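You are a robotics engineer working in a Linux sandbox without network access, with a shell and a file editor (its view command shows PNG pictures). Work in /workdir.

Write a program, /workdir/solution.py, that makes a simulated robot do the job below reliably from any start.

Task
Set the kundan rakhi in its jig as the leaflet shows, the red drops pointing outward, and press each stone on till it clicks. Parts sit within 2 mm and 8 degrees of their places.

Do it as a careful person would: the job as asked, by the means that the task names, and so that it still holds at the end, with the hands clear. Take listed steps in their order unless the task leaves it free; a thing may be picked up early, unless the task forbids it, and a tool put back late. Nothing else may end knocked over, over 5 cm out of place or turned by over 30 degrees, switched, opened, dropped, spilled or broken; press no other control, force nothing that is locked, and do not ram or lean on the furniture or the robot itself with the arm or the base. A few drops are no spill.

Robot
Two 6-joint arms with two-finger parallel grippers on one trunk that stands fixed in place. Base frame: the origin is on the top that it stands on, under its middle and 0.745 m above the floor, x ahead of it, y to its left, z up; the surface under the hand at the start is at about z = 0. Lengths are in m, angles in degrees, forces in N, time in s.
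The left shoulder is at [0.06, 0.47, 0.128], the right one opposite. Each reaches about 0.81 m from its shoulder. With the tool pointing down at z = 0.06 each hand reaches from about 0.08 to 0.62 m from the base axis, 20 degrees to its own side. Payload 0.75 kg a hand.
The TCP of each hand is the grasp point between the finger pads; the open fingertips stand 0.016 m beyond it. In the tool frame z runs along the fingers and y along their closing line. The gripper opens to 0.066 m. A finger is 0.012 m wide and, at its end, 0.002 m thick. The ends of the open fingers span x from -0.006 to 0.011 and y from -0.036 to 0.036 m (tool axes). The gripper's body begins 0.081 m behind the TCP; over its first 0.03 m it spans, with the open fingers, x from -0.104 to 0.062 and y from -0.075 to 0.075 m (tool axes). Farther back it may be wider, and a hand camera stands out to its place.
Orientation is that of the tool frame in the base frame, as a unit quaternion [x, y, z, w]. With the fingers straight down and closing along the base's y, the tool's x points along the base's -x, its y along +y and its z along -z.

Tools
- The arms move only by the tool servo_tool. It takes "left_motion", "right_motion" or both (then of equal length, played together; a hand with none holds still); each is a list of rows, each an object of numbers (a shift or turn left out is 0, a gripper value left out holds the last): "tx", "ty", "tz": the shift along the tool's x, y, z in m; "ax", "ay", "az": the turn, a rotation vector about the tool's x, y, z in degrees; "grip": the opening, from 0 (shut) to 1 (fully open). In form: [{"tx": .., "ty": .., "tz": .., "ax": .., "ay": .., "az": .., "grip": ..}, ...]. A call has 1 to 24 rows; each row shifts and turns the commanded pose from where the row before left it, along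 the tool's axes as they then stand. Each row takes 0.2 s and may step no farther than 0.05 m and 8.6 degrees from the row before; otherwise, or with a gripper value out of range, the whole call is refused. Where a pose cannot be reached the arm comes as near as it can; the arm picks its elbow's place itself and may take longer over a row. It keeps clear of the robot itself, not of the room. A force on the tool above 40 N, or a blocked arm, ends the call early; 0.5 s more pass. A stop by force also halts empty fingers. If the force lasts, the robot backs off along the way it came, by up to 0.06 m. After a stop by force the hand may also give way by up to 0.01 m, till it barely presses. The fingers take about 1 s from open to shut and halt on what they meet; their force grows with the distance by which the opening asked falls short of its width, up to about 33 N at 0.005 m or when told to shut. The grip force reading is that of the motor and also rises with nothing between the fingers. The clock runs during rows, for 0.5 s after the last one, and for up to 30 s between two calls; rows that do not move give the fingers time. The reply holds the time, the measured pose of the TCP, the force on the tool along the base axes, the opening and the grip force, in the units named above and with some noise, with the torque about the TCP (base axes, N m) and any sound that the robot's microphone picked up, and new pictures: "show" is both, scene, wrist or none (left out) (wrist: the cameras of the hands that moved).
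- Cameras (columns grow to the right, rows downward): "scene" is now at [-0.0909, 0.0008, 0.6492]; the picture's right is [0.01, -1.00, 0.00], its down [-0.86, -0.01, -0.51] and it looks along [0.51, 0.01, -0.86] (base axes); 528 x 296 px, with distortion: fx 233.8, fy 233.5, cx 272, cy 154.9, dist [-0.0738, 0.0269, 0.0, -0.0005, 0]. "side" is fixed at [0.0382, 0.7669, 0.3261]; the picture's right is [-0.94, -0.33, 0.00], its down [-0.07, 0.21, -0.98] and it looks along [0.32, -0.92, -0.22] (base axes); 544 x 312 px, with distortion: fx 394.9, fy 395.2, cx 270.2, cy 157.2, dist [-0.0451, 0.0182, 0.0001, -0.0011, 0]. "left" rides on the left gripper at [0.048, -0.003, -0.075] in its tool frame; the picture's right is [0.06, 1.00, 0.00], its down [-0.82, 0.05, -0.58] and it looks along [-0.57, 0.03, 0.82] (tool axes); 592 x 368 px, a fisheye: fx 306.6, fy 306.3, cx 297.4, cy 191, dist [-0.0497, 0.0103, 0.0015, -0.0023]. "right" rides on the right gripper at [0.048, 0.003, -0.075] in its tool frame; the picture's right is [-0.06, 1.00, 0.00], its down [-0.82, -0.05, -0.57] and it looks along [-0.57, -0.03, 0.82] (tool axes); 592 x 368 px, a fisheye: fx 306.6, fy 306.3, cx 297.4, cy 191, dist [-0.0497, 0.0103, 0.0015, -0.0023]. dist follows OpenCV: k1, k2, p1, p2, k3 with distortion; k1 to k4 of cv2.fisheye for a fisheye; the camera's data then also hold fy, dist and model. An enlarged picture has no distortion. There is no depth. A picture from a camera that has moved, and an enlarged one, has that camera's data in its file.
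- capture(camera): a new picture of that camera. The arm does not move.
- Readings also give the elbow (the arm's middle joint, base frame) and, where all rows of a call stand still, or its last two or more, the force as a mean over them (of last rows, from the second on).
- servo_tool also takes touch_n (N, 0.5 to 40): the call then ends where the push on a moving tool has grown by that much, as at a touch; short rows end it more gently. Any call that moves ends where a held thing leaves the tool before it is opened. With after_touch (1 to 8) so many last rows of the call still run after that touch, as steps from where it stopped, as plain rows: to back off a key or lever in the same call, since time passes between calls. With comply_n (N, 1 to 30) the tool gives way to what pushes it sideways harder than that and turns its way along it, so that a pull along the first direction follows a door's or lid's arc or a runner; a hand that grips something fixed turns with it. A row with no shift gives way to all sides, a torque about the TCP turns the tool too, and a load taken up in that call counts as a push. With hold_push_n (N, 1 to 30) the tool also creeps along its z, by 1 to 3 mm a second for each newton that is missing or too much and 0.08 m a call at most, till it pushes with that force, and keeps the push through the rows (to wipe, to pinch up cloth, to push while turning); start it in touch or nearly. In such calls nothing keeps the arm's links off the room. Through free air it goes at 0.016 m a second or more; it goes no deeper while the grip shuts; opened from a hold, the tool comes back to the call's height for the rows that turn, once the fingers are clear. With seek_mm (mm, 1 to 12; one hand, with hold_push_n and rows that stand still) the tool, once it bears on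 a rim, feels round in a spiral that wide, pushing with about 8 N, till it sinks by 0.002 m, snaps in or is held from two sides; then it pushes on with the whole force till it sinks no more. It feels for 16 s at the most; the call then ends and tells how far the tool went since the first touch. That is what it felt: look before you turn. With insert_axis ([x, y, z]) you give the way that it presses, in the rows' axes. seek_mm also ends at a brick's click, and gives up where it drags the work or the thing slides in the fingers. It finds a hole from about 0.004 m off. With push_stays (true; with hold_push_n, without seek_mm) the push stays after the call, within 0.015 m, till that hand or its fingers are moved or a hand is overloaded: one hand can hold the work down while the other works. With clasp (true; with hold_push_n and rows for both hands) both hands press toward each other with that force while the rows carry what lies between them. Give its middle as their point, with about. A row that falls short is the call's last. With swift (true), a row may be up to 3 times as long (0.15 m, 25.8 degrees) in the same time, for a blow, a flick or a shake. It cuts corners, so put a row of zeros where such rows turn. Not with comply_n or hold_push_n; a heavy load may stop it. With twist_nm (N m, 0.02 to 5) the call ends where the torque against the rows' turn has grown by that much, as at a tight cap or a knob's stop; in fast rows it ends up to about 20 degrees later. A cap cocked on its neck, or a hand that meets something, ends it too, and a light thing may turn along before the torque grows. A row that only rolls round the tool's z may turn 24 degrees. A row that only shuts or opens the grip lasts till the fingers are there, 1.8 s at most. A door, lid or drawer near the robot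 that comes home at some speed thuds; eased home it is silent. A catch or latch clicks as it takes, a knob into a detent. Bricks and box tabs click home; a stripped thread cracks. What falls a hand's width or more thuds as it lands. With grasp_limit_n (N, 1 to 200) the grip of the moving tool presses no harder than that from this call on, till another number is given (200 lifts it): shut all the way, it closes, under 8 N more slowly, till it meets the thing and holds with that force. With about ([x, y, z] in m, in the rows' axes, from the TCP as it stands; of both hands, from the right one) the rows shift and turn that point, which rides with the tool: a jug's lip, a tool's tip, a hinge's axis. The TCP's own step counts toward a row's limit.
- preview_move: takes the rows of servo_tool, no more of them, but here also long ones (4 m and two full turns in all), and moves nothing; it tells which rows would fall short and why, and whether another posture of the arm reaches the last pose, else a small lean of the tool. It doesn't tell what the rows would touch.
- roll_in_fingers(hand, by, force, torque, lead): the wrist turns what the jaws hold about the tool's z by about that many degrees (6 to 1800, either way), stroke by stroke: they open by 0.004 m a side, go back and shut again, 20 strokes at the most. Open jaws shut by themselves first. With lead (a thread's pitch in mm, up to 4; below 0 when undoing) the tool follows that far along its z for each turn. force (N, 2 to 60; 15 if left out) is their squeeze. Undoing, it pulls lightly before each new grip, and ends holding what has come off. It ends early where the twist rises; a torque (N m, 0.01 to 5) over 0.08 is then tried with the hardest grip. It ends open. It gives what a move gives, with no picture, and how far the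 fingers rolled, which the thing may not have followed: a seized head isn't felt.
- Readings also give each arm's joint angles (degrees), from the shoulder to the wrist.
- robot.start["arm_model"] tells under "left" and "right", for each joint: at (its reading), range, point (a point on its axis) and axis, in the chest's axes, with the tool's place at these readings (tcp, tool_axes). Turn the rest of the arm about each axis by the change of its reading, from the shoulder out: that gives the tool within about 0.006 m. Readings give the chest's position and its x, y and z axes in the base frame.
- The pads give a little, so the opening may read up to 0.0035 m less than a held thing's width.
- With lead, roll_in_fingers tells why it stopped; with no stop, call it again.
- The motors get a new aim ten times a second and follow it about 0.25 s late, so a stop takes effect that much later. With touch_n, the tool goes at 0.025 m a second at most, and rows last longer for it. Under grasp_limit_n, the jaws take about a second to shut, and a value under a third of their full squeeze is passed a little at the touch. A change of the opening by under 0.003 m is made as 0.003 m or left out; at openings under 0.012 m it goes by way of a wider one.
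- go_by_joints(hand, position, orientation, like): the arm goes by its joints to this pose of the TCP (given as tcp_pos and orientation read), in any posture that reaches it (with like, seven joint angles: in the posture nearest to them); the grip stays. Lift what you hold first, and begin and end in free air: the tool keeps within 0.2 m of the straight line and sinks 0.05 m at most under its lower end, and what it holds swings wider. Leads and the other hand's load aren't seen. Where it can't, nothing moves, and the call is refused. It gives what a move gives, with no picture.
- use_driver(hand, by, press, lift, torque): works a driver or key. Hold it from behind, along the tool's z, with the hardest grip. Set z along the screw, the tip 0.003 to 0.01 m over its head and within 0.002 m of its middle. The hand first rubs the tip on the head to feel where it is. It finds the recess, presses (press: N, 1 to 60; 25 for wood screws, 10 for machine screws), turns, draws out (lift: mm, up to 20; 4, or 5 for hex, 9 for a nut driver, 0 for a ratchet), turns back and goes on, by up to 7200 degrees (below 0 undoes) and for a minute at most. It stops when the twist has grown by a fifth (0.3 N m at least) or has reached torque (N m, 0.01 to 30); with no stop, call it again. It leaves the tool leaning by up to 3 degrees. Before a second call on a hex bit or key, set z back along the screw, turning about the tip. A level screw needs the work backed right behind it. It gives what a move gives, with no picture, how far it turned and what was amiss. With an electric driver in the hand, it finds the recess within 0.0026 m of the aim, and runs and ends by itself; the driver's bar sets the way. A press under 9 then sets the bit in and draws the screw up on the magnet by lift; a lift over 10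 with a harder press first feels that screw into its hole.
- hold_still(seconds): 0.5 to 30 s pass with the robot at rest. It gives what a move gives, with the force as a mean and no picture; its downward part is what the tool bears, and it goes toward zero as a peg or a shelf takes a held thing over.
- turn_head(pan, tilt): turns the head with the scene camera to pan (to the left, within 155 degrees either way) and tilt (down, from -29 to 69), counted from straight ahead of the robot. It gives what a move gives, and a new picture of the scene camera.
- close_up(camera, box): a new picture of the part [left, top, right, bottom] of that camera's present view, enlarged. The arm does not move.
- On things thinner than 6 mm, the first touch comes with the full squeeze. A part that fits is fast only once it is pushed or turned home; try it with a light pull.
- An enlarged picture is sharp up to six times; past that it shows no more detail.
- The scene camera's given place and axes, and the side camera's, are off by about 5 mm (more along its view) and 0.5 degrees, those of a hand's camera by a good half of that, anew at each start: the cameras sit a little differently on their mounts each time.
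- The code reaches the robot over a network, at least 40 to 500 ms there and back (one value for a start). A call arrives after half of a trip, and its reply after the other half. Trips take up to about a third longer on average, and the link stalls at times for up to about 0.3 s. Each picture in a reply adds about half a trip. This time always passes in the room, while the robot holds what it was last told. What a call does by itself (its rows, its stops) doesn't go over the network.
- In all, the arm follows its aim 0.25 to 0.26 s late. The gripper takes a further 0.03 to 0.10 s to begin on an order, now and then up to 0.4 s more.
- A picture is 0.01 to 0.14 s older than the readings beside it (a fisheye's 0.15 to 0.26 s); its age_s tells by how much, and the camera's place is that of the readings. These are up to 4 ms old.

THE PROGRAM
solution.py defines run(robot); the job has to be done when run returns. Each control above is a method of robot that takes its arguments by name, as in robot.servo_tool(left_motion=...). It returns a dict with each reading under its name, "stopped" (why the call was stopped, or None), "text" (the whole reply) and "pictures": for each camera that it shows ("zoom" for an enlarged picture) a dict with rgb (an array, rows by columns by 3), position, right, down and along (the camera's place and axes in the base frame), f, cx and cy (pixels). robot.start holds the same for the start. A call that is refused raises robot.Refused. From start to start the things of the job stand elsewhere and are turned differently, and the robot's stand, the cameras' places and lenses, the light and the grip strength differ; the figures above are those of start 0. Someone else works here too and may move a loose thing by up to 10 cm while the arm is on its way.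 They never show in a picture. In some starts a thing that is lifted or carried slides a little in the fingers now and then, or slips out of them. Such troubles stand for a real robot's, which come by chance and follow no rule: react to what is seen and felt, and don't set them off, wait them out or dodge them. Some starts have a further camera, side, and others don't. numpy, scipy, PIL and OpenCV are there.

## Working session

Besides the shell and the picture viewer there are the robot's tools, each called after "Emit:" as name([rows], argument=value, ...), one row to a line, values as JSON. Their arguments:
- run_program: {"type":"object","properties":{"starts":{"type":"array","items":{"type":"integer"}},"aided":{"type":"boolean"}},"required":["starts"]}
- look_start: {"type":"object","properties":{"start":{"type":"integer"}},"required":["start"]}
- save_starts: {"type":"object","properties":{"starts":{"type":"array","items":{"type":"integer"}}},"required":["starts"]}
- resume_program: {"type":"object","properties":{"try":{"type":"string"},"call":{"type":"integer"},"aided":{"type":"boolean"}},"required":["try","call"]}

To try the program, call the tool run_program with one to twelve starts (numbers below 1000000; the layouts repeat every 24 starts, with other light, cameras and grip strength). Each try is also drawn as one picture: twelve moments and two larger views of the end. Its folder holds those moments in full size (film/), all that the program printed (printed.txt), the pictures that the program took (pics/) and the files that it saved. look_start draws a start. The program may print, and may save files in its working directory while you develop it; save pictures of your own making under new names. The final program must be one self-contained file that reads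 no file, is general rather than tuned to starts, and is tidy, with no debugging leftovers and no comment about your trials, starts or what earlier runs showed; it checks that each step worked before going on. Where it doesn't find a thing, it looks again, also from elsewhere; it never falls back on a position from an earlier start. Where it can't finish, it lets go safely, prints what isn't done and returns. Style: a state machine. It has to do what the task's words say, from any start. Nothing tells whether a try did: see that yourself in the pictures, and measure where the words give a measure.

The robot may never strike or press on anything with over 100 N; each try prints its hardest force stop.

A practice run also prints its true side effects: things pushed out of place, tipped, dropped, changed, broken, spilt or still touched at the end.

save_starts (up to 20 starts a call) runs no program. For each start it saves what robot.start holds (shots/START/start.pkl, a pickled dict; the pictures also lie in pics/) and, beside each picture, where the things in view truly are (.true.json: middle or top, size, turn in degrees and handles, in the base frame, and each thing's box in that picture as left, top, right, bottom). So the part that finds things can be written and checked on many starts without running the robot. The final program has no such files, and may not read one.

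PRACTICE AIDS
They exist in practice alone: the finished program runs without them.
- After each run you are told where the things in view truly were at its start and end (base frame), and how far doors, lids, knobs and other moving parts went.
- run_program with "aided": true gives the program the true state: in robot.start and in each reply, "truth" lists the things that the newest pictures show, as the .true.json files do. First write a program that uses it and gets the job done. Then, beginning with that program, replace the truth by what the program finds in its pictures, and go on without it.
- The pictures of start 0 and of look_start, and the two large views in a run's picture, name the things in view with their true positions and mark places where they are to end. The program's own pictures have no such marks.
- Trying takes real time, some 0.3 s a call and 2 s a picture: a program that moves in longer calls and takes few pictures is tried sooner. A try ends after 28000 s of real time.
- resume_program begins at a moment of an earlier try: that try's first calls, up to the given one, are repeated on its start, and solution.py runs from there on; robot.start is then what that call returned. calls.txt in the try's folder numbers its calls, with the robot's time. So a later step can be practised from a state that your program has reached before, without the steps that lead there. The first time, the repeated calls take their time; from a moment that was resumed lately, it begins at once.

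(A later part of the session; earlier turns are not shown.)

```bash
cd /workdir && cat src/f_plan.py src/e_survey.py faults.py rec.py
```

```text
# ------------------------------------------------------------------- planning

# Corners of the gripper's body in the tool frame.
BODY = np.array(list(product((-104, 62), (-75, 75), (-81, -111))), float)
LEAFLET_FOOT = 165.0
LEAFLET_SLOPE = np.tan(25 * DEGREE)

# Heights over the backing's felt.
ON_STAND, ON_MAT, TRAVEL_HEIGHT = -7.0, -17.0, 42.0

# How much wider than a part the fingers open: in a tight spot, to take it, and to look at it.
NARROW, WIDE, CLEAR = 6.0, 14.0, 25.0


def strain(arm, tool, backing):
    """How awkward a pose is for an arm; infinite if it is out of reach or too near the leaflet or the table."""
    body = carry(tool, BODY) - backing[:3, 3]
    if (body[:, 0] > LEAFLET_FOOT + LEAFLET_SLOPE * (body[:, 2] + FELT_HEIGHT)).any() or body[:, 2].min() < 15:
        return np.inf
    joints = arm.joints_for(tool)
    if joints is None:
        return np.inf
    return (max(arm.chain.stretch(tool) - 555, 0) / 16) ** 2 + (joints[5] / (150 * DEGREE)) ** 4


def grasps_of(kind):
    """Poses of the tool on a part, each with its cost, the upright ones first."""
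    tilts, flips = sorted(range(-32, 33, 4), key=abs), (0, 180) if kind.tips[0] else (0,)
    for tilt, side, flip in product(tilts, range(0, 360, kind.period), flips):
        tips = turn(z=side) @ shift(*kind.tips) @ shift(z=3.5 * abs(np.sin(tilt * DEGREE)))
        yield (tilt / (8 if kind.is_stone else 11)) ** 2, tips @ turn(z=flip) @ turn(y=tilt) @ DOWN @ shift(*-FINGERTIP)


def best_seat(arm, kind, seat, grasp, backing):
    """Of a seat's equal turns, the easiest one that keeps the fingers off the borders, and its strain."""
    turns = [seat @ turn(z=angle) for angle in range(0, 360, kind.period)]
    return min(((strain(arm, backing @ turned @ grasp, backing), turned) for turned in turns
                if abs((turned @ grasp)[:2, 1] @ seat[:2, 3]) <= 0.4 * np.hypot(*seat[:2, 3])),
               key=lambda option: option[0], default=(np.inf, seat))


class Relief:
    """The heights of some solids that stand on a floor, millimetre by millimetre."""

    HALF = 1000

    def __init__(self, floor, solids):
        self.heights = np.full((2 * self.HALF,) * 2, floor, np.float32)
        for solid in sorted(solids, key=lambda solid: solid.top):
            cv2.fillConvexPoly(self.heights, cv2.convexHull(self.cells(solid.corners)), max(solid.top, floor))

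    def cells(self, points):
        return np.round(points[:, :2] + self.HALF).astype(np.int32)

    def clearances(self, tool, width, spare):
        """How far points on the fingers' ends stay above it while they close to a width from some way more."""
        points = [(across * (5 + 0.27 * up), side * (width / 2 + 0.5 + out * (spare / 2 + 0.45 * up)), -up)
                  for across, side, out, up in product((-1, 0, 1), (-1, 1), (0, 0.5, 1), (0, 6, 12))]
        points = carry(tool, FINGERTIP + points)
        x, y = self.cells(points).T
        return points[:, 2] - self.heights[y, x]


def best_grasp(arm, kind, part, seat, backing, failed, relief=None):
    """The grasp with which an arm best takes a part and sets it on its seat, and its cost.
    Grasps cost more if they are like those that have failed, or if something is in the fingers' way."""
    best = np.inf, None
    for cost, grasp in grasps_of(kind):
        cost += 3 * sum(np.linalg.norm(vector_of(inverse(tool) @ part @ grasp)[3:]) < 10 * DEGREE for tool in failed)
        if relief:
            cost += np.clip(-relief.clearances(part @ grasp, 2 * kind.half, NARROW), 0, 4).sum()
        if cost < best[0]:
            cost += strain(arm, part @ grasp, backing)
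        if cost < best[0]:
            cost += best_seat(arm, kind, seat, grasp, backing)[0]
        if cost < best[0]:
            best = cost, grasp
    return best


def facing(arm, point, rotation, distance, clear=8):
    """The tool's pose at which its camera sees a point from a distance, some way clear of the fingertips."""
    ray = FINGERTIP + [clear, 0, 0] - arm.mount[:3, 3]
    return shift(*point) @ rotation @ shift(*-arm.mount[:3, 3] - ray * distance / np.linalg.norm(ray))


def raised(tool):
    """A tool's pose, lifted till the fingertips pass over everything."""
    lowest = carry(tool, FINGERTIP + [[0, 35, 0], [0, -35, 0]])[:, 2].min()
    return shift(z=max(FELT_HEIGHT + TRAVEL_HEIGHT - lowest, 0)) @ tool


def view_from(arm, side, point, backing, distance, clear):
    """An easy pose that shows a point, from about a given side."""
    options = []
    for yaw, tilt in product(range(-173, 180, 30), [(0, 0), *circle(18, 4)]):
        tool = raised(facing(arm, point, turn(z=side + yaw) @ DOWN @ turn(*tilt), distance, clear))
        options.append((strain(arm, tool, backing) + (yaw / 90) ** 2 + np.hypot(*tilt) / 6, tool))
    cost, tool = min(options, key=lambda option: option[0])
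    return tool if cost < np.inf else None


def varied_views(arm, backing, count):
    """Poses that show the backing with the joints set as differently as can be, the easiest first."""
    options = []
    tilts = [(0, 0), (20, 0), (-20, 0), (0, 20), (0, -25), (15, -20), (-15, -20), (15, 20), (-15, 20), (0, 35)]
    for yaw, tilt, distance in product(range(-173, 180, 30), tilts, (150, 190)):
        tool = facing(arm, backing[:3, 3], turn(z=yaw) @ DOWN @ turn(*tilt), distance)
        tips = carry(tool, FINGERTIP + [[0, 36, 0], [0, -36, 0]])
        cost = strain(arm, tool, backing) if tips[:, 2].min() > backing[2, 3] + 35 else np.inf
        if cost < 6:
            options.append((cost + np.hypot(*tilt) / 10 - distance / 100, arm.joints_for(tool), tool))
    chosen = sorted(options, key=lambda option: option[0])[:1]
    while len(chosen) < min(count, len(options)):
        chosen.append(max(options, key=lambda option: min(
            np.linalg.norm((option[1] - other[1]) * [1, 1, 1, 1, 1, 0.4]) for other in chosen)))
    return [tool for _, _, tool in chosen[:1] + sorted(chosen[1:], key=lambda option: option[1][5])]


# --------------------------------------------------------------------- survey

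# The share of a thing's patch that its telling surface takes at the least.
SHARES = {"wood": 1.0, "gold": 0.45, "white": 0.15, "red": 0.15, "green": 0.15}


@dataclass(eq=False)
class Patch:
    """Something that stands out from its ground, as seen from straight above."""
    middle: np.ndarray
    width: float
    shares: dict
    ground: str

    @property
    def has_gem(self):
        return any(self.shares[gem] > SHARES[gem] for gem in ("red", "green"))

    def doubt(self, width, surface):
        """How unlike it is to a thing of a given width and surface that lies on the mat."""
        colour = 3 * max(1 - self.shares[surface] / SHARES[surface], 0)
        foreign = 3 * min(max(self.shares[gem] / SHARES[gem] for gem in {"red", "green"} - {surface}), 1)
        size = (self.width - width - 3) / (1.5 + 0.04 * width)
        return colour ** 2 + foreign ** 2 + size ** 2 + 6 * (self.ground != "mat")


def chart_of(views, middle, reach, step):
    """A level around a point: its points, and their tones against those of the mat."""
    across = np.arange(-reach, reach, step)
    points = np.dstack([*np.meshgrid(across, across), np.zeros((len(across),) * 2)]) + middle
    tones, margins = np.zeros(points.shape, np.float32), np.zeros(points.shape[:2])
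    for view in views:
        pixels = view.project(points).astype(np.float32)
        margin = np.minimum(pixels, view.size - 1 - pixels).min(2)
        better = margin > margins
        tones[better] = cv2.remap(view.tone, pixels, None, cv2.INTER_LINEAR)[better, :3]
        margins[better] = margin[better]
    seen = tones[margins > 0]
    tones -= np.median(seen[seen[:, 2] < np.percentile(seen[:, 2], 20)], 0)
    tones[margins <= 0] = TONES["table"]
    return points, tones


def patches_on(views, middle, reach, step):
    """What stands out within reach of a point, taken to lie at that point's height."""
    def worked(image, operation, diameter):
        return cv2.morphologyEx(image, operation, cv2.getStructuringElement(cv2.MORPH_ELLIPSE, (diameter,) * 2))

    points, tones = chart_of(views, middle, reach, step)
    light = tones[..., 2].copy()
    tones[..., 2] -= worked(worked(light, cv2.MORPH_CLOSE, 15 // step), cv2.MORPH_OPEN, 75 // step)
    marked = np.uint8((np.hypot(tones[..., 0], tones[..., 1]) > 0.27) | (tones[..., 2] > 0.5))
    marked = worked(marked, cv2.MORPH_CLOSE, 3)
    _, holes, sizes, _ = cv2.connectedComponentsWithStats(1 - marked, connectivity=4)
    marked[sizes[holes, cv2.CC_STAT_AREA] < (40 / step) ** 2] = 1
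    count, labels = cv2.connectedComponents(worked(marked, cv2.MORPH_OPEN, 9))
    depth = cv2.distanceTransform(marked, cv2.DIST_L2, 5)
    surfaces = np.array([TONES[surface] / np.linalg.norm(TONES[surface]) for surface in SHARES])
    patches = []
    for own in (labels == label for label in range(1, count)):
        width = (2 * depth[own].max() - 1) * step
        if np.ptp(points[own], axis=0).max() < 1.6 * width + 25:
            amounts = tones[own] @ surfaces.T
            shares = np.bincount(amounts.argmax(1), amounts.max(1) > 0.4, len(SHARES)) / own.sum()
            beside = (worked(np.uint8(own), cv2.MORPH_DILATE, 21 // step) > 0) & ~own
            patches.append(Patch(points[own].mean(0), width, dict(zip(SHARES, shares)),
                                 "table" if np.percentile(light[beside], 75) > 0.55 else "mat"))
    return patches


FAULT_KINDS = ['lift', 'way', 'way', 'way', 'near', 'near', 'seat', 'seat', 'moved']
def _inject():
    original = Job.bring
    def bring(job):
        if not hasattr(job, 'fault_plan'):
            rng = np.random.default_rng(int(abs(sum(job.robot.start['left_tcp_pos'])) * 1e4))
            job.fault_plan = {s: (FAULT_KINDS[rng.integers(len(FAULT_KINDS))], rng.random(), rng.integers(1e6)) for s in range(13)}
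        what, r, seed = job.fault_plan.pop(job.step, (None, 0, 0))
        arm, kind = job.arm, job.kind
        if what is None: return original(job)
        job.robot.say('FAULT', what, round(r, 2))
        print('FAULT', job.step + 1, what, round(r, 2))
        arm.go(shift(z=12) @ arm.tool)
        if what == 'moved':
            rng = np.random.default_rng(seed); home = job.part; here = home[:2, 3] - job.backing[:2, 3] + job.jig[:2]
            for _ in range(2000):
                d = rng.uniform(-100, 100, 2); at = here + d
                if 30 < np.hypot(*d) < 100 and abs(at[0] - job.jig[0]) < 75 - kind.half and abs(at[1] - job.jig[1]) < 190 - kind.half and all(np.hypot(*p.middle[:2] - at) > p.width * .6 + 1.4 * kind.half + 12 for p in job.stands + job.patches):
                    goal = shift(*d, ON_MAT - ON_STAND + 1.5) @ home @ inverse(job.held)
                    if strain(arm, goal, job.backing) < 6: break
            else: return original(job)
            job.robot.say('FAULT moved by', d)
            job.travel(shift(z=14) @ goal); arm.settle(goal, FINGERTIP, aside=3, height=1.0); job.let_go()
            job.part = home
            return job.locate
        _, job.seat = best_seat(arm, kind, LEAFLET[job.step][1], inverse(job.held), job.backing)
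        if what == 'seat': job.reach(shift(*np.random.default_rng(seed).uniform(-4, 4, 2)) @ job.over_seat(kind.hover + 12 * r))
        if what in ('way', 'near'):
            a, b = raised(arm.tool), raised(job.over_seat(kind.hover + 12))
            if what == 'near': r = 1 - r * (40 + kind.half) / np.linalg.norm((b - a)[:2, 3])
            arm.go(a, shift(*(b - a)[:3, 3] * r) @ a)
        arm.grip(2 * kind.half + 4); arm.grip(0)
        return original(job)
    Job.bring = bring
_inject()

def _skip_flipped():
    original = Job.search
    def search(job):
        n = len(job.robot.log); kind = job.kind
        state = original(job)
        key = {'white stone': 'round stone', 'green stone': 'round stone', 'red drop stone': 'drop stone'}.get(kind.name, kind.name)
        known = job.__dict__.setdefault('flipped', [])
        for l in job.robot.log[n:]:
            for t in l[2].get('truth') or []:
                if t['name'] == key and not kind.is_stone and l is job.robot.log[-1]: job.robot.say('TRUTH', t['centre'], t.get('tilt'))
                if state.__name__ == 'search' and t['name'] == key and t.get('tilt', 0) > 60 and all(np.linalg.norm(np.array(t['centre']) - k) > 0.004 for k in known):
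                    known.append(np.array(t['centre'])); print('FLIPPED', job.step + 1); job.robot.say('FLIPPED')
                    job.begin(job.step + 1); return job.choose
        return state
    Job.search = search
_skip_flipped()


import pickle, os, sys, types
np.set_printoptions(precision=2, suppress=True, linewidth=200)
RESUME = None
STOP_AT = 99
class Done(BaseException): pass
class _P(pickle.Pickler):
    def persistent_id(s, o):
        if isinstance(o, Rec): return 'robot'
        if isinstance(o, type) and globals().get(o.__name__) is o and o.__name__ in ('Arm', 'Chain', 'Patch', 'Solid', 'Kind', 'Calibration'): return o.__name__
class Rec:
    def __init__(s, robot):
        s._r = robot; s.start = robot.start; s.Refused = robot.Refused; s.note = None; s.base = 0
        if RESUME: s.start = pickle.load(open(f'/workdir/runs/{RESUME[0]}/log.pkl', 'rb'))[0][2]; s.base = RESUME[1]
        s.log = [('start', {}, s.start, None)]; s.out = open('notes.txt', 'w'); s.now = robot.start.get('t', 0); s.keep = []; s.states = []
    def __getattr__(s, n):
        f = getattr(s._r, n)
        def g(**kw):
            r = f(**kw); d = dict(r)
            d['pictures'] = {c: {k: v for k, v in p.items() if k != 'rgb'} for c, p in r.get('pictures', {}).items()}
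            s.log.append((n, kw, d, s.note)); s.now = r.get('t', s.now); return r
        return g
    def say(s, *a):
        print('[%d %.0fs]' % (s.base + len(s.log) - 1, s.now), *a, file=s.out, flush=True)
    def mark(s, job, state):
        import io
        if job.step >= STOP_AT: raise Done
        s.say(state.__name__, job.step, job.kind.name if job.step < 13 else '')
        lens = [a.__dict__.pop('lens') for a in job.arms]
        b = io.BytesIO(); _P(b).dump(job.__dict__); s.states.append((s.base + len(s.log) - 1, state.__name__, b.getvalue()))
        for a, l in zip(job.arms, lens): a.lens = l
    def resume(s, job):
        import io
        if not RESUME: return None
        st = [x for x in pickle.load(open(f'/workdir/runs/{RESUME[0]}/states.pkl', 'rb')) if x[0] == RESUME[1]]
        st = [x for x in st if x[1] == RESUME[2]] or st
        u = type('U', (pickle.Unpickler,), dict(persistent_load=lambda _, n: s if n == 'robot' else globals()[n]))
        fresh = job.arms
        job.__dict__.update(u(io.BytesIO(st[0][2])).load())
        for a, f in zip(job.arms, fresh): a.__dict__ = {**f.__dict__, **a.__dict__}
        return getattr(job, RESUME[2])
    def sighted(s, job, view, guess, fit):
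        f = sys._getframe(2); names = []
        while f.f_code.co_name != 'run': names.append(f.f_code.co_name); f = f.f_back
        tag = '/'.join(n.replace('sight_', '') for n in names[::-1] if n != 'sight_part')
        s.say('  ', tag, deg(vector_of(inverse(guess) @ fit.pose)), round(fit.support, 2), fit.edges)
        a = job.arm
        s.keep.append(dict(tag=tag, call=len(s.log) - 1, side=a.side, camera=view.camera, tool=a.tool, width=a.width, guess=guess, pose=fit.pose, support=fit.support, edges=fit.edges, kind=job.kind.name if job.step < 13 else None, backing=job.backing, step=job.step, held=job.held))
    def save(s):
        pickle.dump(s.log, open('log.pkl', 'wb')); pickle.dump(s.keep, open('keep.pkl', 'wb')); pickle.dump(s.states, open('states.pkl', 'wb'))
def deg(v): return np.r_[v[:3], np.degrees(v[3:])]
```

```bash
cd /workdir && cat src/c_vision.py
```

```text
# -------------------------------------------------------------------- vision

# The channels of a view in which a mark can show.
YELLOW, RED, LIGHT, YELLOW_OR_GLARE, GLEAM = range(5)


class View:
    """An enlarged picture of something at about a given distance, with the pose of its camera."""

    def __init__(self, picture, distance=100.0):
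        self.focal, self.distance = picture["f"], distance
        self.centre = np.array([picture["cx"], picture["cy"]])
        self.size = np.array(picture["rgb"].shape[1::-1])
        self.camera = camera_pose(picture)
        self.colour = cv2.GaussianBlur(picture["rgb"].astype(np.float32), (0, 0), 1.0)
        red, green, blue = np.log(self.colour + 10).transpose(2, 0, 1)
        self.glare = np.clip((self.colour.min(2) - 150) / 90, 0, 1)
        self.tone = np.dstack([green - blue, red - green, (red + green + blue) / 3, green - blue + 0.85 * self.glare])

    def project(self, points):
        """Pixels of points in the base frame."""
        seen = carry(inverse(self.camera), points)
        return seen[..., :2] / np.maximum(seen[..., 2:], 5) * self.focal + self.centre

    def on_level(self, pixel, height):
        """The point at a given height that a pixel shows."""
        ray = self.camera[:3, :3] @ np.r_[(pixel - self.centre) / self.focal, 1]
        return self.camera[:3, 3] + ray * (height - self.camera[2, 3]) / ray[2]

    def pixels_per_mm(self, point):
        return self.focal / carry(inverse(self.camera), point)[2]

    @cached_property
    def gleam(self):
        """How much each pixel looks like the middle of a bead, which is brighter than all around it."""
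        blur = 0.4 * self.focal / self.distance
        light = cv2.GaussianBlur(np.log(self.colour[..., :2].sum(2) + 20), (0, 0), blur)
        xx, xy, yy = (cv2.Sobel(light, -1, 2 - dy, dy, scale=blur ** 2 / 2) for dy in range(3))
        return -(xx + yy) / 2 - np.hypot((xx - yy) / 2, xy)

    @cached_property
    def beads(self):
        """The pixels at which the gleam has a peak."""
        least = np.maximum(cv2.dilate(self.gleam, np.ones((5, 5))), min(self.gleam.max(), 0.05))
        return KDTree(np.argwhere(self.gleam >= least)[:, ::-1])

    @cached_property
    def slopes(self):
        """Gradients of the tones, and the gleam, at half size, by channel and direction."""
        small = cv2.pyrDown(self.tone)
        return np.array([[cv2.Sobel(small[..., k], -1, dx, 1 - dx, scale=1 / 8) for dx in (1, 0)]
                         for k in range(GLEAM)] + [[cv2.pyrDown(self.gleam)] * 2])

    def ignore(self, corners):
        """Keeps searches off a solid."""
        hull = cv2.convexHull(np.round(self.project(corners) / 2).astype(np.int32))
        mask = cv2.fillConvexPoly(np.zeros(self.slopes.shape[2:], np.uint8), hull, 1)
        self.slopes[..., cv2.dilate(mask, np.ones((7, 7))) > 0] = 0

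    def backdrop(self, solids):
        """Solids that look the same in this view, but lie behind everything else."""
        return [Solid(2 * solid.corners - self.camera[:3, 3], solid.surface, solid.top - 100) for solid in solids]

    def hues_on(self, place, outline, height):
        pixels = self.project(carry(place, np.c_[outline, np.full(len(outline), height)]))
        x, y = np.clip(np.round(pixels), 0, self.size - 1).astype(int).T
        return self.tone[y, x, :2]

    def has_colours(self, kind, place):
        """Tells a stone from those of other colours, and a border from its bare stand, which has its outline."""
        if kind.is_stone:
            hue = np.median(self.hues_on(place, circle(2.8), 7), 0)
            return kind.surface == min(("white", "red", "green"), key=lambda gem: np.linalg.norm(hue - TONES[gem][:2]))
        in_hole = np.median(self.hues_on(place, circle(0.15 * kind.half), 3), 0)
        return np.median(np.hypot(*(self.hues_on(place, row_of_gems(0.88 * kind.half, 16), 3.5) - in_hole).T)) > 0.14


def camera_pose(picture):
    axes = np.array([picture["right"], picture["down"], picture["along"]]).T
    return pose(Rotation.from_matrix(axes).as_matrix(), np.array(picture["position"]) * 1000)


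def box_around(lens, camera, point, radius):
    """The part of a camera's picture that holds what lies within a radius of a point."""
    seen = carry(inverse(camera), point)
    angle = np.arctan2(np.hypot(*seen[:2]), seen[2])
    spot = angle if lens.get("model") == "fisheye" else np.tan(min(angle, 1.1))
    spot *= 1 + np.dot(lens.get("dist", [0, 0])[:2], spot ** np.array([2, 4]))
    middle = [lens["cx"], lens["cy"]] + lens["f"] * spot * seen[:2] / np.hypot(*seen[:2])
    size = np.array(lens["rgb"].shape[1::-1])
    half = int(np.clip(lens["f"] * np.arctan2(radius, np.linalg.norm(seen)), 40, size.min() / 2))
    middle = np.clip(np.round(middle), half, size - half).astype(int)
    return np.r_[middle - half, middle + half].tolist()


@dataclass
class Marks:
    """Visible points of solids, each with a direction and the change that is expected along it."""
    points: np.ndarray
    pixels: np.ndarray
    normals: np.ndarray
    channels: np.ndarray
    contrasts: np.ndarray


class Drawing:
    """Solids as a view would show them, the higher ones drawn over the lower."""

    def __init__(self, view, solids):
        self.view = view
        self.solids = sorted(solids, key=lambda solid: solid.top)
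        self.labels = np.zeros(view.size[::-1], np.int32)
        self.felt_heights = np.full(view.size[::-1], -1000, np.float32)
        self.outlines, self.beads = [np.zeros((0, 6))], [np.zeros((0, 6))]     # label, point, normal
        ends = np.cumsum([len(solid.corners) for solid in self.solids])
        projected = np.split(view.project(np.vstack([solid.corners for solid in self.solids])), ends)
        for label, (solid, pixels) in enumerate(zip(self.solids, projected), 1):
            if (pixels.max(0) > 0).all() and (pixels.min(0) < view.size).all():
                self.draw(label, solid, pixels)

    def draw(self, label, solid, pixels):
        hull = cv2.convexHull(pixels.astype(np.float32), returnPoints=False)[:, 0]
        polygon = np.round(pixels[hull] * 16).astype(np.int32)
        cv2.fillConvexPoly(self.labels, polygon, label, cv2.LINE_8, 4)
        if solid.surface == "felt":
            cv2.fillConvexPoly(self.felt_heights, polygon, solid.corners[:, 2].min(), cv2.LINE_8, 4)
        if not solid.traced:
            return
        after = np.roll(hull, -1)
        sides = pixels[after] - pixels[hull]
        lengths = np.hypot(*sides.T)
        ends = np.r_[0, np.cumsum(lengths)]
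        count = max(6, int(ends[-1] / 4))
        along = (np.arange(count) + 0.5) * ends[-1] / count
        side = np.searchsorted(ends, along) - 1
        share = ((along - ends[side]) / lengths[side])[:, None]
        points = solid.corners[hull[side]] * (1 - share) + solid.corners[after[side]] * share
        self.outlines.append(np.c_[np.full(count, label), points, sides[side, ::-1] * [1, -1] / lengths[side, None]])
        if solid.surface == "bead":
            self.beads += [np.r_[label, solid.corners.mean(0), normal] for normal in np.eye(2)]

    def at(self, image, pixels):
        x, y = np.clip(np.round(pixels), 0, self.view.size - 1).astype(int).T
        return image[y, x]

    def unpack(self, samples):
        samples = np.vstack(samples)
        return samples[:, 0].astype(int), samples[:, 1:4], self.view.project(samples[:, 1:4]), samples[:, 4:]

    def edge_marks(self):
        label, points, pixels, normals = self.unpack(self.outlines)
        tones = np.array([TONES["mat"]] + [TONES[solid.surface] for solid in self.solids])
        deep, within, beyond, far = (self.at(self.labels, pixels + normals * step) for step in (-3.5, -2, 2, 3.5))
        change = tones[beyond] - tones[label]
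        channels = np.where(abs(change[:, YELLOW]) >= 0.3, YELLOW, np.where(abs(change[:, RED]) >= 0.6, RED, LIGHT))
        contrasts = change[np.arange(len(change)), channels]
        keep = (within == label) & (beyond < label) & (self.at(self.felt_heights, pixels) < points[:, 2] + 1.5)
        keep &= (tones[deep] == tones[label]).all(1) & (tones[far] == tones[beyond]).all(1) & (abs(contrasts) > 0.2)

        # Gold that glares is as white as a crystal: it tells no edge against one, and counts as gold against the rest.
        by_white = (tones[[label, beyond]] == TONES["white"]).all(2).any(0)
        keep &= ~by_white | (channels != YELLOW) | (self.at(self.view.glare, pixels + 2.5 * normals) == 0)
        channels[(channels == YELLOW) & ~by_white] = YELLOW_OR_GLARE
        return keep, points, pixels, normals, channels, contrasts

    def bead_marks(self):
        label, points, pixels, normals = self.unpack(self.beads)
        keep = self.at(self.labels, pixels) == label
        return keep, points, pixels, normals, np.full(len(label), GLEAM), np.ones(len(label))

    def marks(self):
        keep, points, pixels, *rest = map(np.concatenate, zip(self.edge_marks(), self.bead_marks()))
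        keep &= ((pixels > 6) & (pixels < self.view.size - 7)).all(1)
        return Marks(*(values[keep] for values in (points, pixels, *rest)))


def profiles(image, pixels, normals, steps):
    """The image along each normal."""
    tangents = normals[:, ::-1] * [1, -1]
    total = 0
    for aside in (-1, 1):
        at = ((pixels + aside * tangents)[:, None] + normals[:, None] * steps[:, None]).astype(np.float32)
        total = total + cv2.remap(image, at[..., 0], at[..., 1], cv2.INTER_LINEAR,
                                  borderMode=cv2.BORDER_REPLICATE)
    return total / 2


def peak_of(slope, weight):
    """Place and height of the best peak in each row, counted from the row's middle."""
    rows = np.arange(len(slope))
    inner = slope[:, 1:-1]
    merit = np.where((inner >= slope[:, :-2]) & (inner > slope[:, 2:]), weight, 0)
    best = merit.argmax(1) + 1
    before, top, after = slope[rows, best - 1], slope[rows, best], slope[rows, best + 1]
    nudge = np.clip(0.5 * (before - after) / np.minimum(before - 2 * top + after, -1e-9), -0.5, 0.5)
    return best + nudge - (slope.shape[1] - 1) / 2, np.where(merit.max(1) > 0, top, 0)


def beads_near(view, marks, reach):
    """How far the nearest bead lies from each mark, in pixels, and whether it is within reach."""
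    distances, nearest = view.beads.query(marks.pixels)
    return ((view.beads.data[nearest] - marks.pixels) * marks.normals).sum(1), distances < reach + 1


def edges_near(view, marks, reach):
    """How far an edge lies from each mark, in pixels, and how clear it is."""
    rows = np.arange(len(marks.pixels))
    steps = np.arange(-reach - 2.0, reach + 3)
    tone = profiles(view.tone, marks.pixels, marks.normals, steps)[rows, :, marks.channels % GLEAM]
    slope = (tone[:, 2:] - tone[:, :-2]) / 2 / marks.contrasts[:, None]
    nearness = np.exp(-0.5 * (steps[2:-2] / reach) ** 2)
    gaps, strength = peak_of(slope, np.minimum(slope[:, 1:-1], 0.25) * nearness)

    # Tones shift an edge toward its darker side; the colours themselves place it truly.
    colour = profiles(view.colour, marks.pixels + marks.normals * gaps[:, None],
                      marks.normals, np.arange(-4.0, 5))
    inside, outside = colour[:, 0], colour[:, -1]
    outer = outside / np.maximum(np.linalg.norm(outside, axis=1, keepdims=True), 1e-6)
    own = inside - outer * (inside * outer).sum(1, keepdims=True)
    by_brightness = (marks.channels == LIGHT) | (marks.channels == YELLOW_OR_GLARE) & (inside.min(1) > 170)
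    own = np.where(by_brightness[:, None], inside - outside, own)
    amount = np.einsum("nsc,nc->ns", colour, own)
    slope = amount[:, :-2] - amount[:, 2:]
    nudge, height = peak_of(slope, slope[:, 1:-1])
    clear = np.where((strength > 0.05) & (height > 0), np.minimum(strength / 0.15, 1), 0)
    return gaps + np.where(clear > 0, nudge, 0), clear


def best_shift(view, marks, reach):
    """The shift in pixels, up to reach, that lays the marks best on edges, and its merit."""
    half = int(reach / 2) + 1
    if len(marks.pixels) < 12:
        return np.zeros(2), 0.0
    slopes = np.pad(view.slopes, [(0, 0), (0, 0), (half, half), (half, half)])
    chosen = np.arange(0, len(marks.pixels), max(1, len(marks.pixels) // 150))
    merit = 0
    for k in chosen:
        x, y = np.round(marks.pixels[k] / 2).astype(int)
        window = slopes[marks.channels[k], :, y:y + 2 * half + 1, x:x + 2 * half + 1]
        normal = (marks.normals[k] / marks.contrasts[k]).astype(np.float32)
        merit = merit + np.clip(window[0] * normal[0] + window[1] * normal[1], -0.1, 0.2)
    _, best, _, at = cv2.minMaxLoc(merit)
    return 2.0 * (np.array(at) - half), best / len(chosen) / 0.2


@dataclass
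class Fit:
    pose: np.ndarray
    information: np.ndarray
    support: float      # the share of the marks that the picture bears out
    edges: int          # their number

    @property
    def merit(self):
        return self.edges * self.support


EDGE_NOISE = 1.5
FAINT_SUPPORT, FAIR_SUPPORT, GOOD_SUPPORT, CLEAR_SUPPORT = 0.25, 0.38, 0.5, 0.66


def fit_shape(view, shape, guess, covariance, around=(), start=None, reaches=(8, 5, 3, 3)):
    """The pose at which a shape's outline lies on the picture's edges, given a guess and its covariance."""
    place = guess if start is None else start
    prior = np.linalg.inv(covariance)
    for reach in reaches:
        marks = Drawing(view, moved(shape, place) + untraced(around)).marks()
        if len(marks.pixels) < 12:
            return Fit(place, np.zeros((6, 6)), 0.0, 0)
        gaps, clear = edges_near(view, marks, reach)
        if GLEAM in marks.channels:
            gaps, clear = np.where(marks.channels == GLEAM, beads_near(view, marks, reach), (gaps, clear))
        goals = marks.pixels + marks.normals * gaps[:, None]
        points = carry(inverse(place), marks.points)
        for round_ in range(4):
            relative = inverse(view.camera) @ place
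            seen = carry(relative, points)
            flat = seen[:, :2] / seen[:, 2:]
            misses = ((flat * view.focal + view.centre - goals) * marks.normals).sum(1)
            pull = np.c_[marks.normals, -(flat * marks.normals).sum(1)] * view.focal / seen[:, 2:]
            pull = pull @ relative[:3, :3]
            jacobian = np.c_[pull, np.cross(points, pull)]
            scale = max(1.0, reach / (2 + round_))
            weights = clear / (1 + (misses / scale) ** 2) ** 2 / EDGE_NOISE ** 2
            information = jacobian.T @ (jacobian * weights[:, None])
            gradient = jacobian.T @ (weights * misses) + prior @ vector_of(inverse(guess) @ place)
            place = place @ motion(-np.linalg.solve(information + prior, gradient))
    on_edge = (clear > 0) & (abs(misses) < 1.5)
    return Fit(place, information, on_edge.mean(), on_edge.sum())


def trials_of(view, shape, guess, reach, turns, rises, around):
    """The guess with each of some turns and rises, shifted within reach (mm) to where it matches; the best first."""
    middle = guess[:3, 3]
    pixel, trials = view.project(middle), []
    for turned, rise in product(turns, rises):
        trial = pose((guess @ turned)[:3, :3], view.on_level(pixel, middle[2] + rise))
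        marks = Drawing(view, moved(shape, trial) + untraced(around)).marks()
        step, merit = best_shift(view, marks, reach * view.pixels_per_mm(middle))
        trials.append((merit, pose(trial[:3, :3], view.on_level(pixel + step, trial[2, 3]))))
    return [trial for _, trial in sorted(trials, key=lambda trial: -trial[0])]


def find_shape(view, shape, guess, covariance, reach, headings=(0,), rises=(0,), around=()):
    """As fit_shape, after a search near the guess.
    A turn that hides part of the outline may seem to fit well, so it has to beat the unturned shape."""
    best, *others = trials_of(view, shape, guess, reach, [turn(z=angle) for angle in headings], rises, around)
    unturned = next(trial for trial in (best, *others) if np.allclose(trial[:3, :3], guess[:3, :3]))
    fit = max((fit_shape(view, shape, guess, covariance, around, start)
               for start in ([best] if best is unturned else [best, unturned])), key=lambda fit: fit.merit)
    if fit.support > CLEAR_SUPPORT or not any(solid.surface == "bead" and solid.traced for solid in shape):
        return fit

    # Against the light, beads do not stand out from the gold between them.
    plain = [replace(solid, surface="gold") for solid in shape]
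    return max(fit, find_shape(view, plain, guess, covariance, reach, headings, rises, around),
               key=lambda fit: fit.support)


def fallen_poses(view, kind, point, reach, around):
    """How a part might lie face up within reach of a point, the likeliest first. A border may lean on something."""
    leans = [(0, 0)] if kind.is_stone else [(0, 0), *circle(15, 6), *circle(29, 10)]
    turns = [turn(*tilt) @ turn(z=angle) for tilt, angle in product(leans, kind.headings)]
    return trials_of(view, kind.shape, shift(*point), reach, turns, (-10, 0, 10), around)


def find_fallen(view, kind, point, around, behind):
    """As fit_shape, for a part that has fallen close to a point."""
    fits = []
    for trial in fallen_poses(view, kind, point, 12, around)[:3]:
        for step in (6, 3):
            nudges = [turn(x, y, z / 2) for x, y, z in product((-step, 0, step), repeat=3)
                      if x == y == 0 or not kind.is_stone]
            trial = trials_of(view, kind.shape, trial, 3, nudges, (-0.7 * step, 0, 0.7 * step), around)[0]
        fits.append(fit_shape(view, kind.shape, trial, spread(4, 6), [*around, *view.backdrop(behind)]))
    return max(fits, key=lambda fit: fit.merit)
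```

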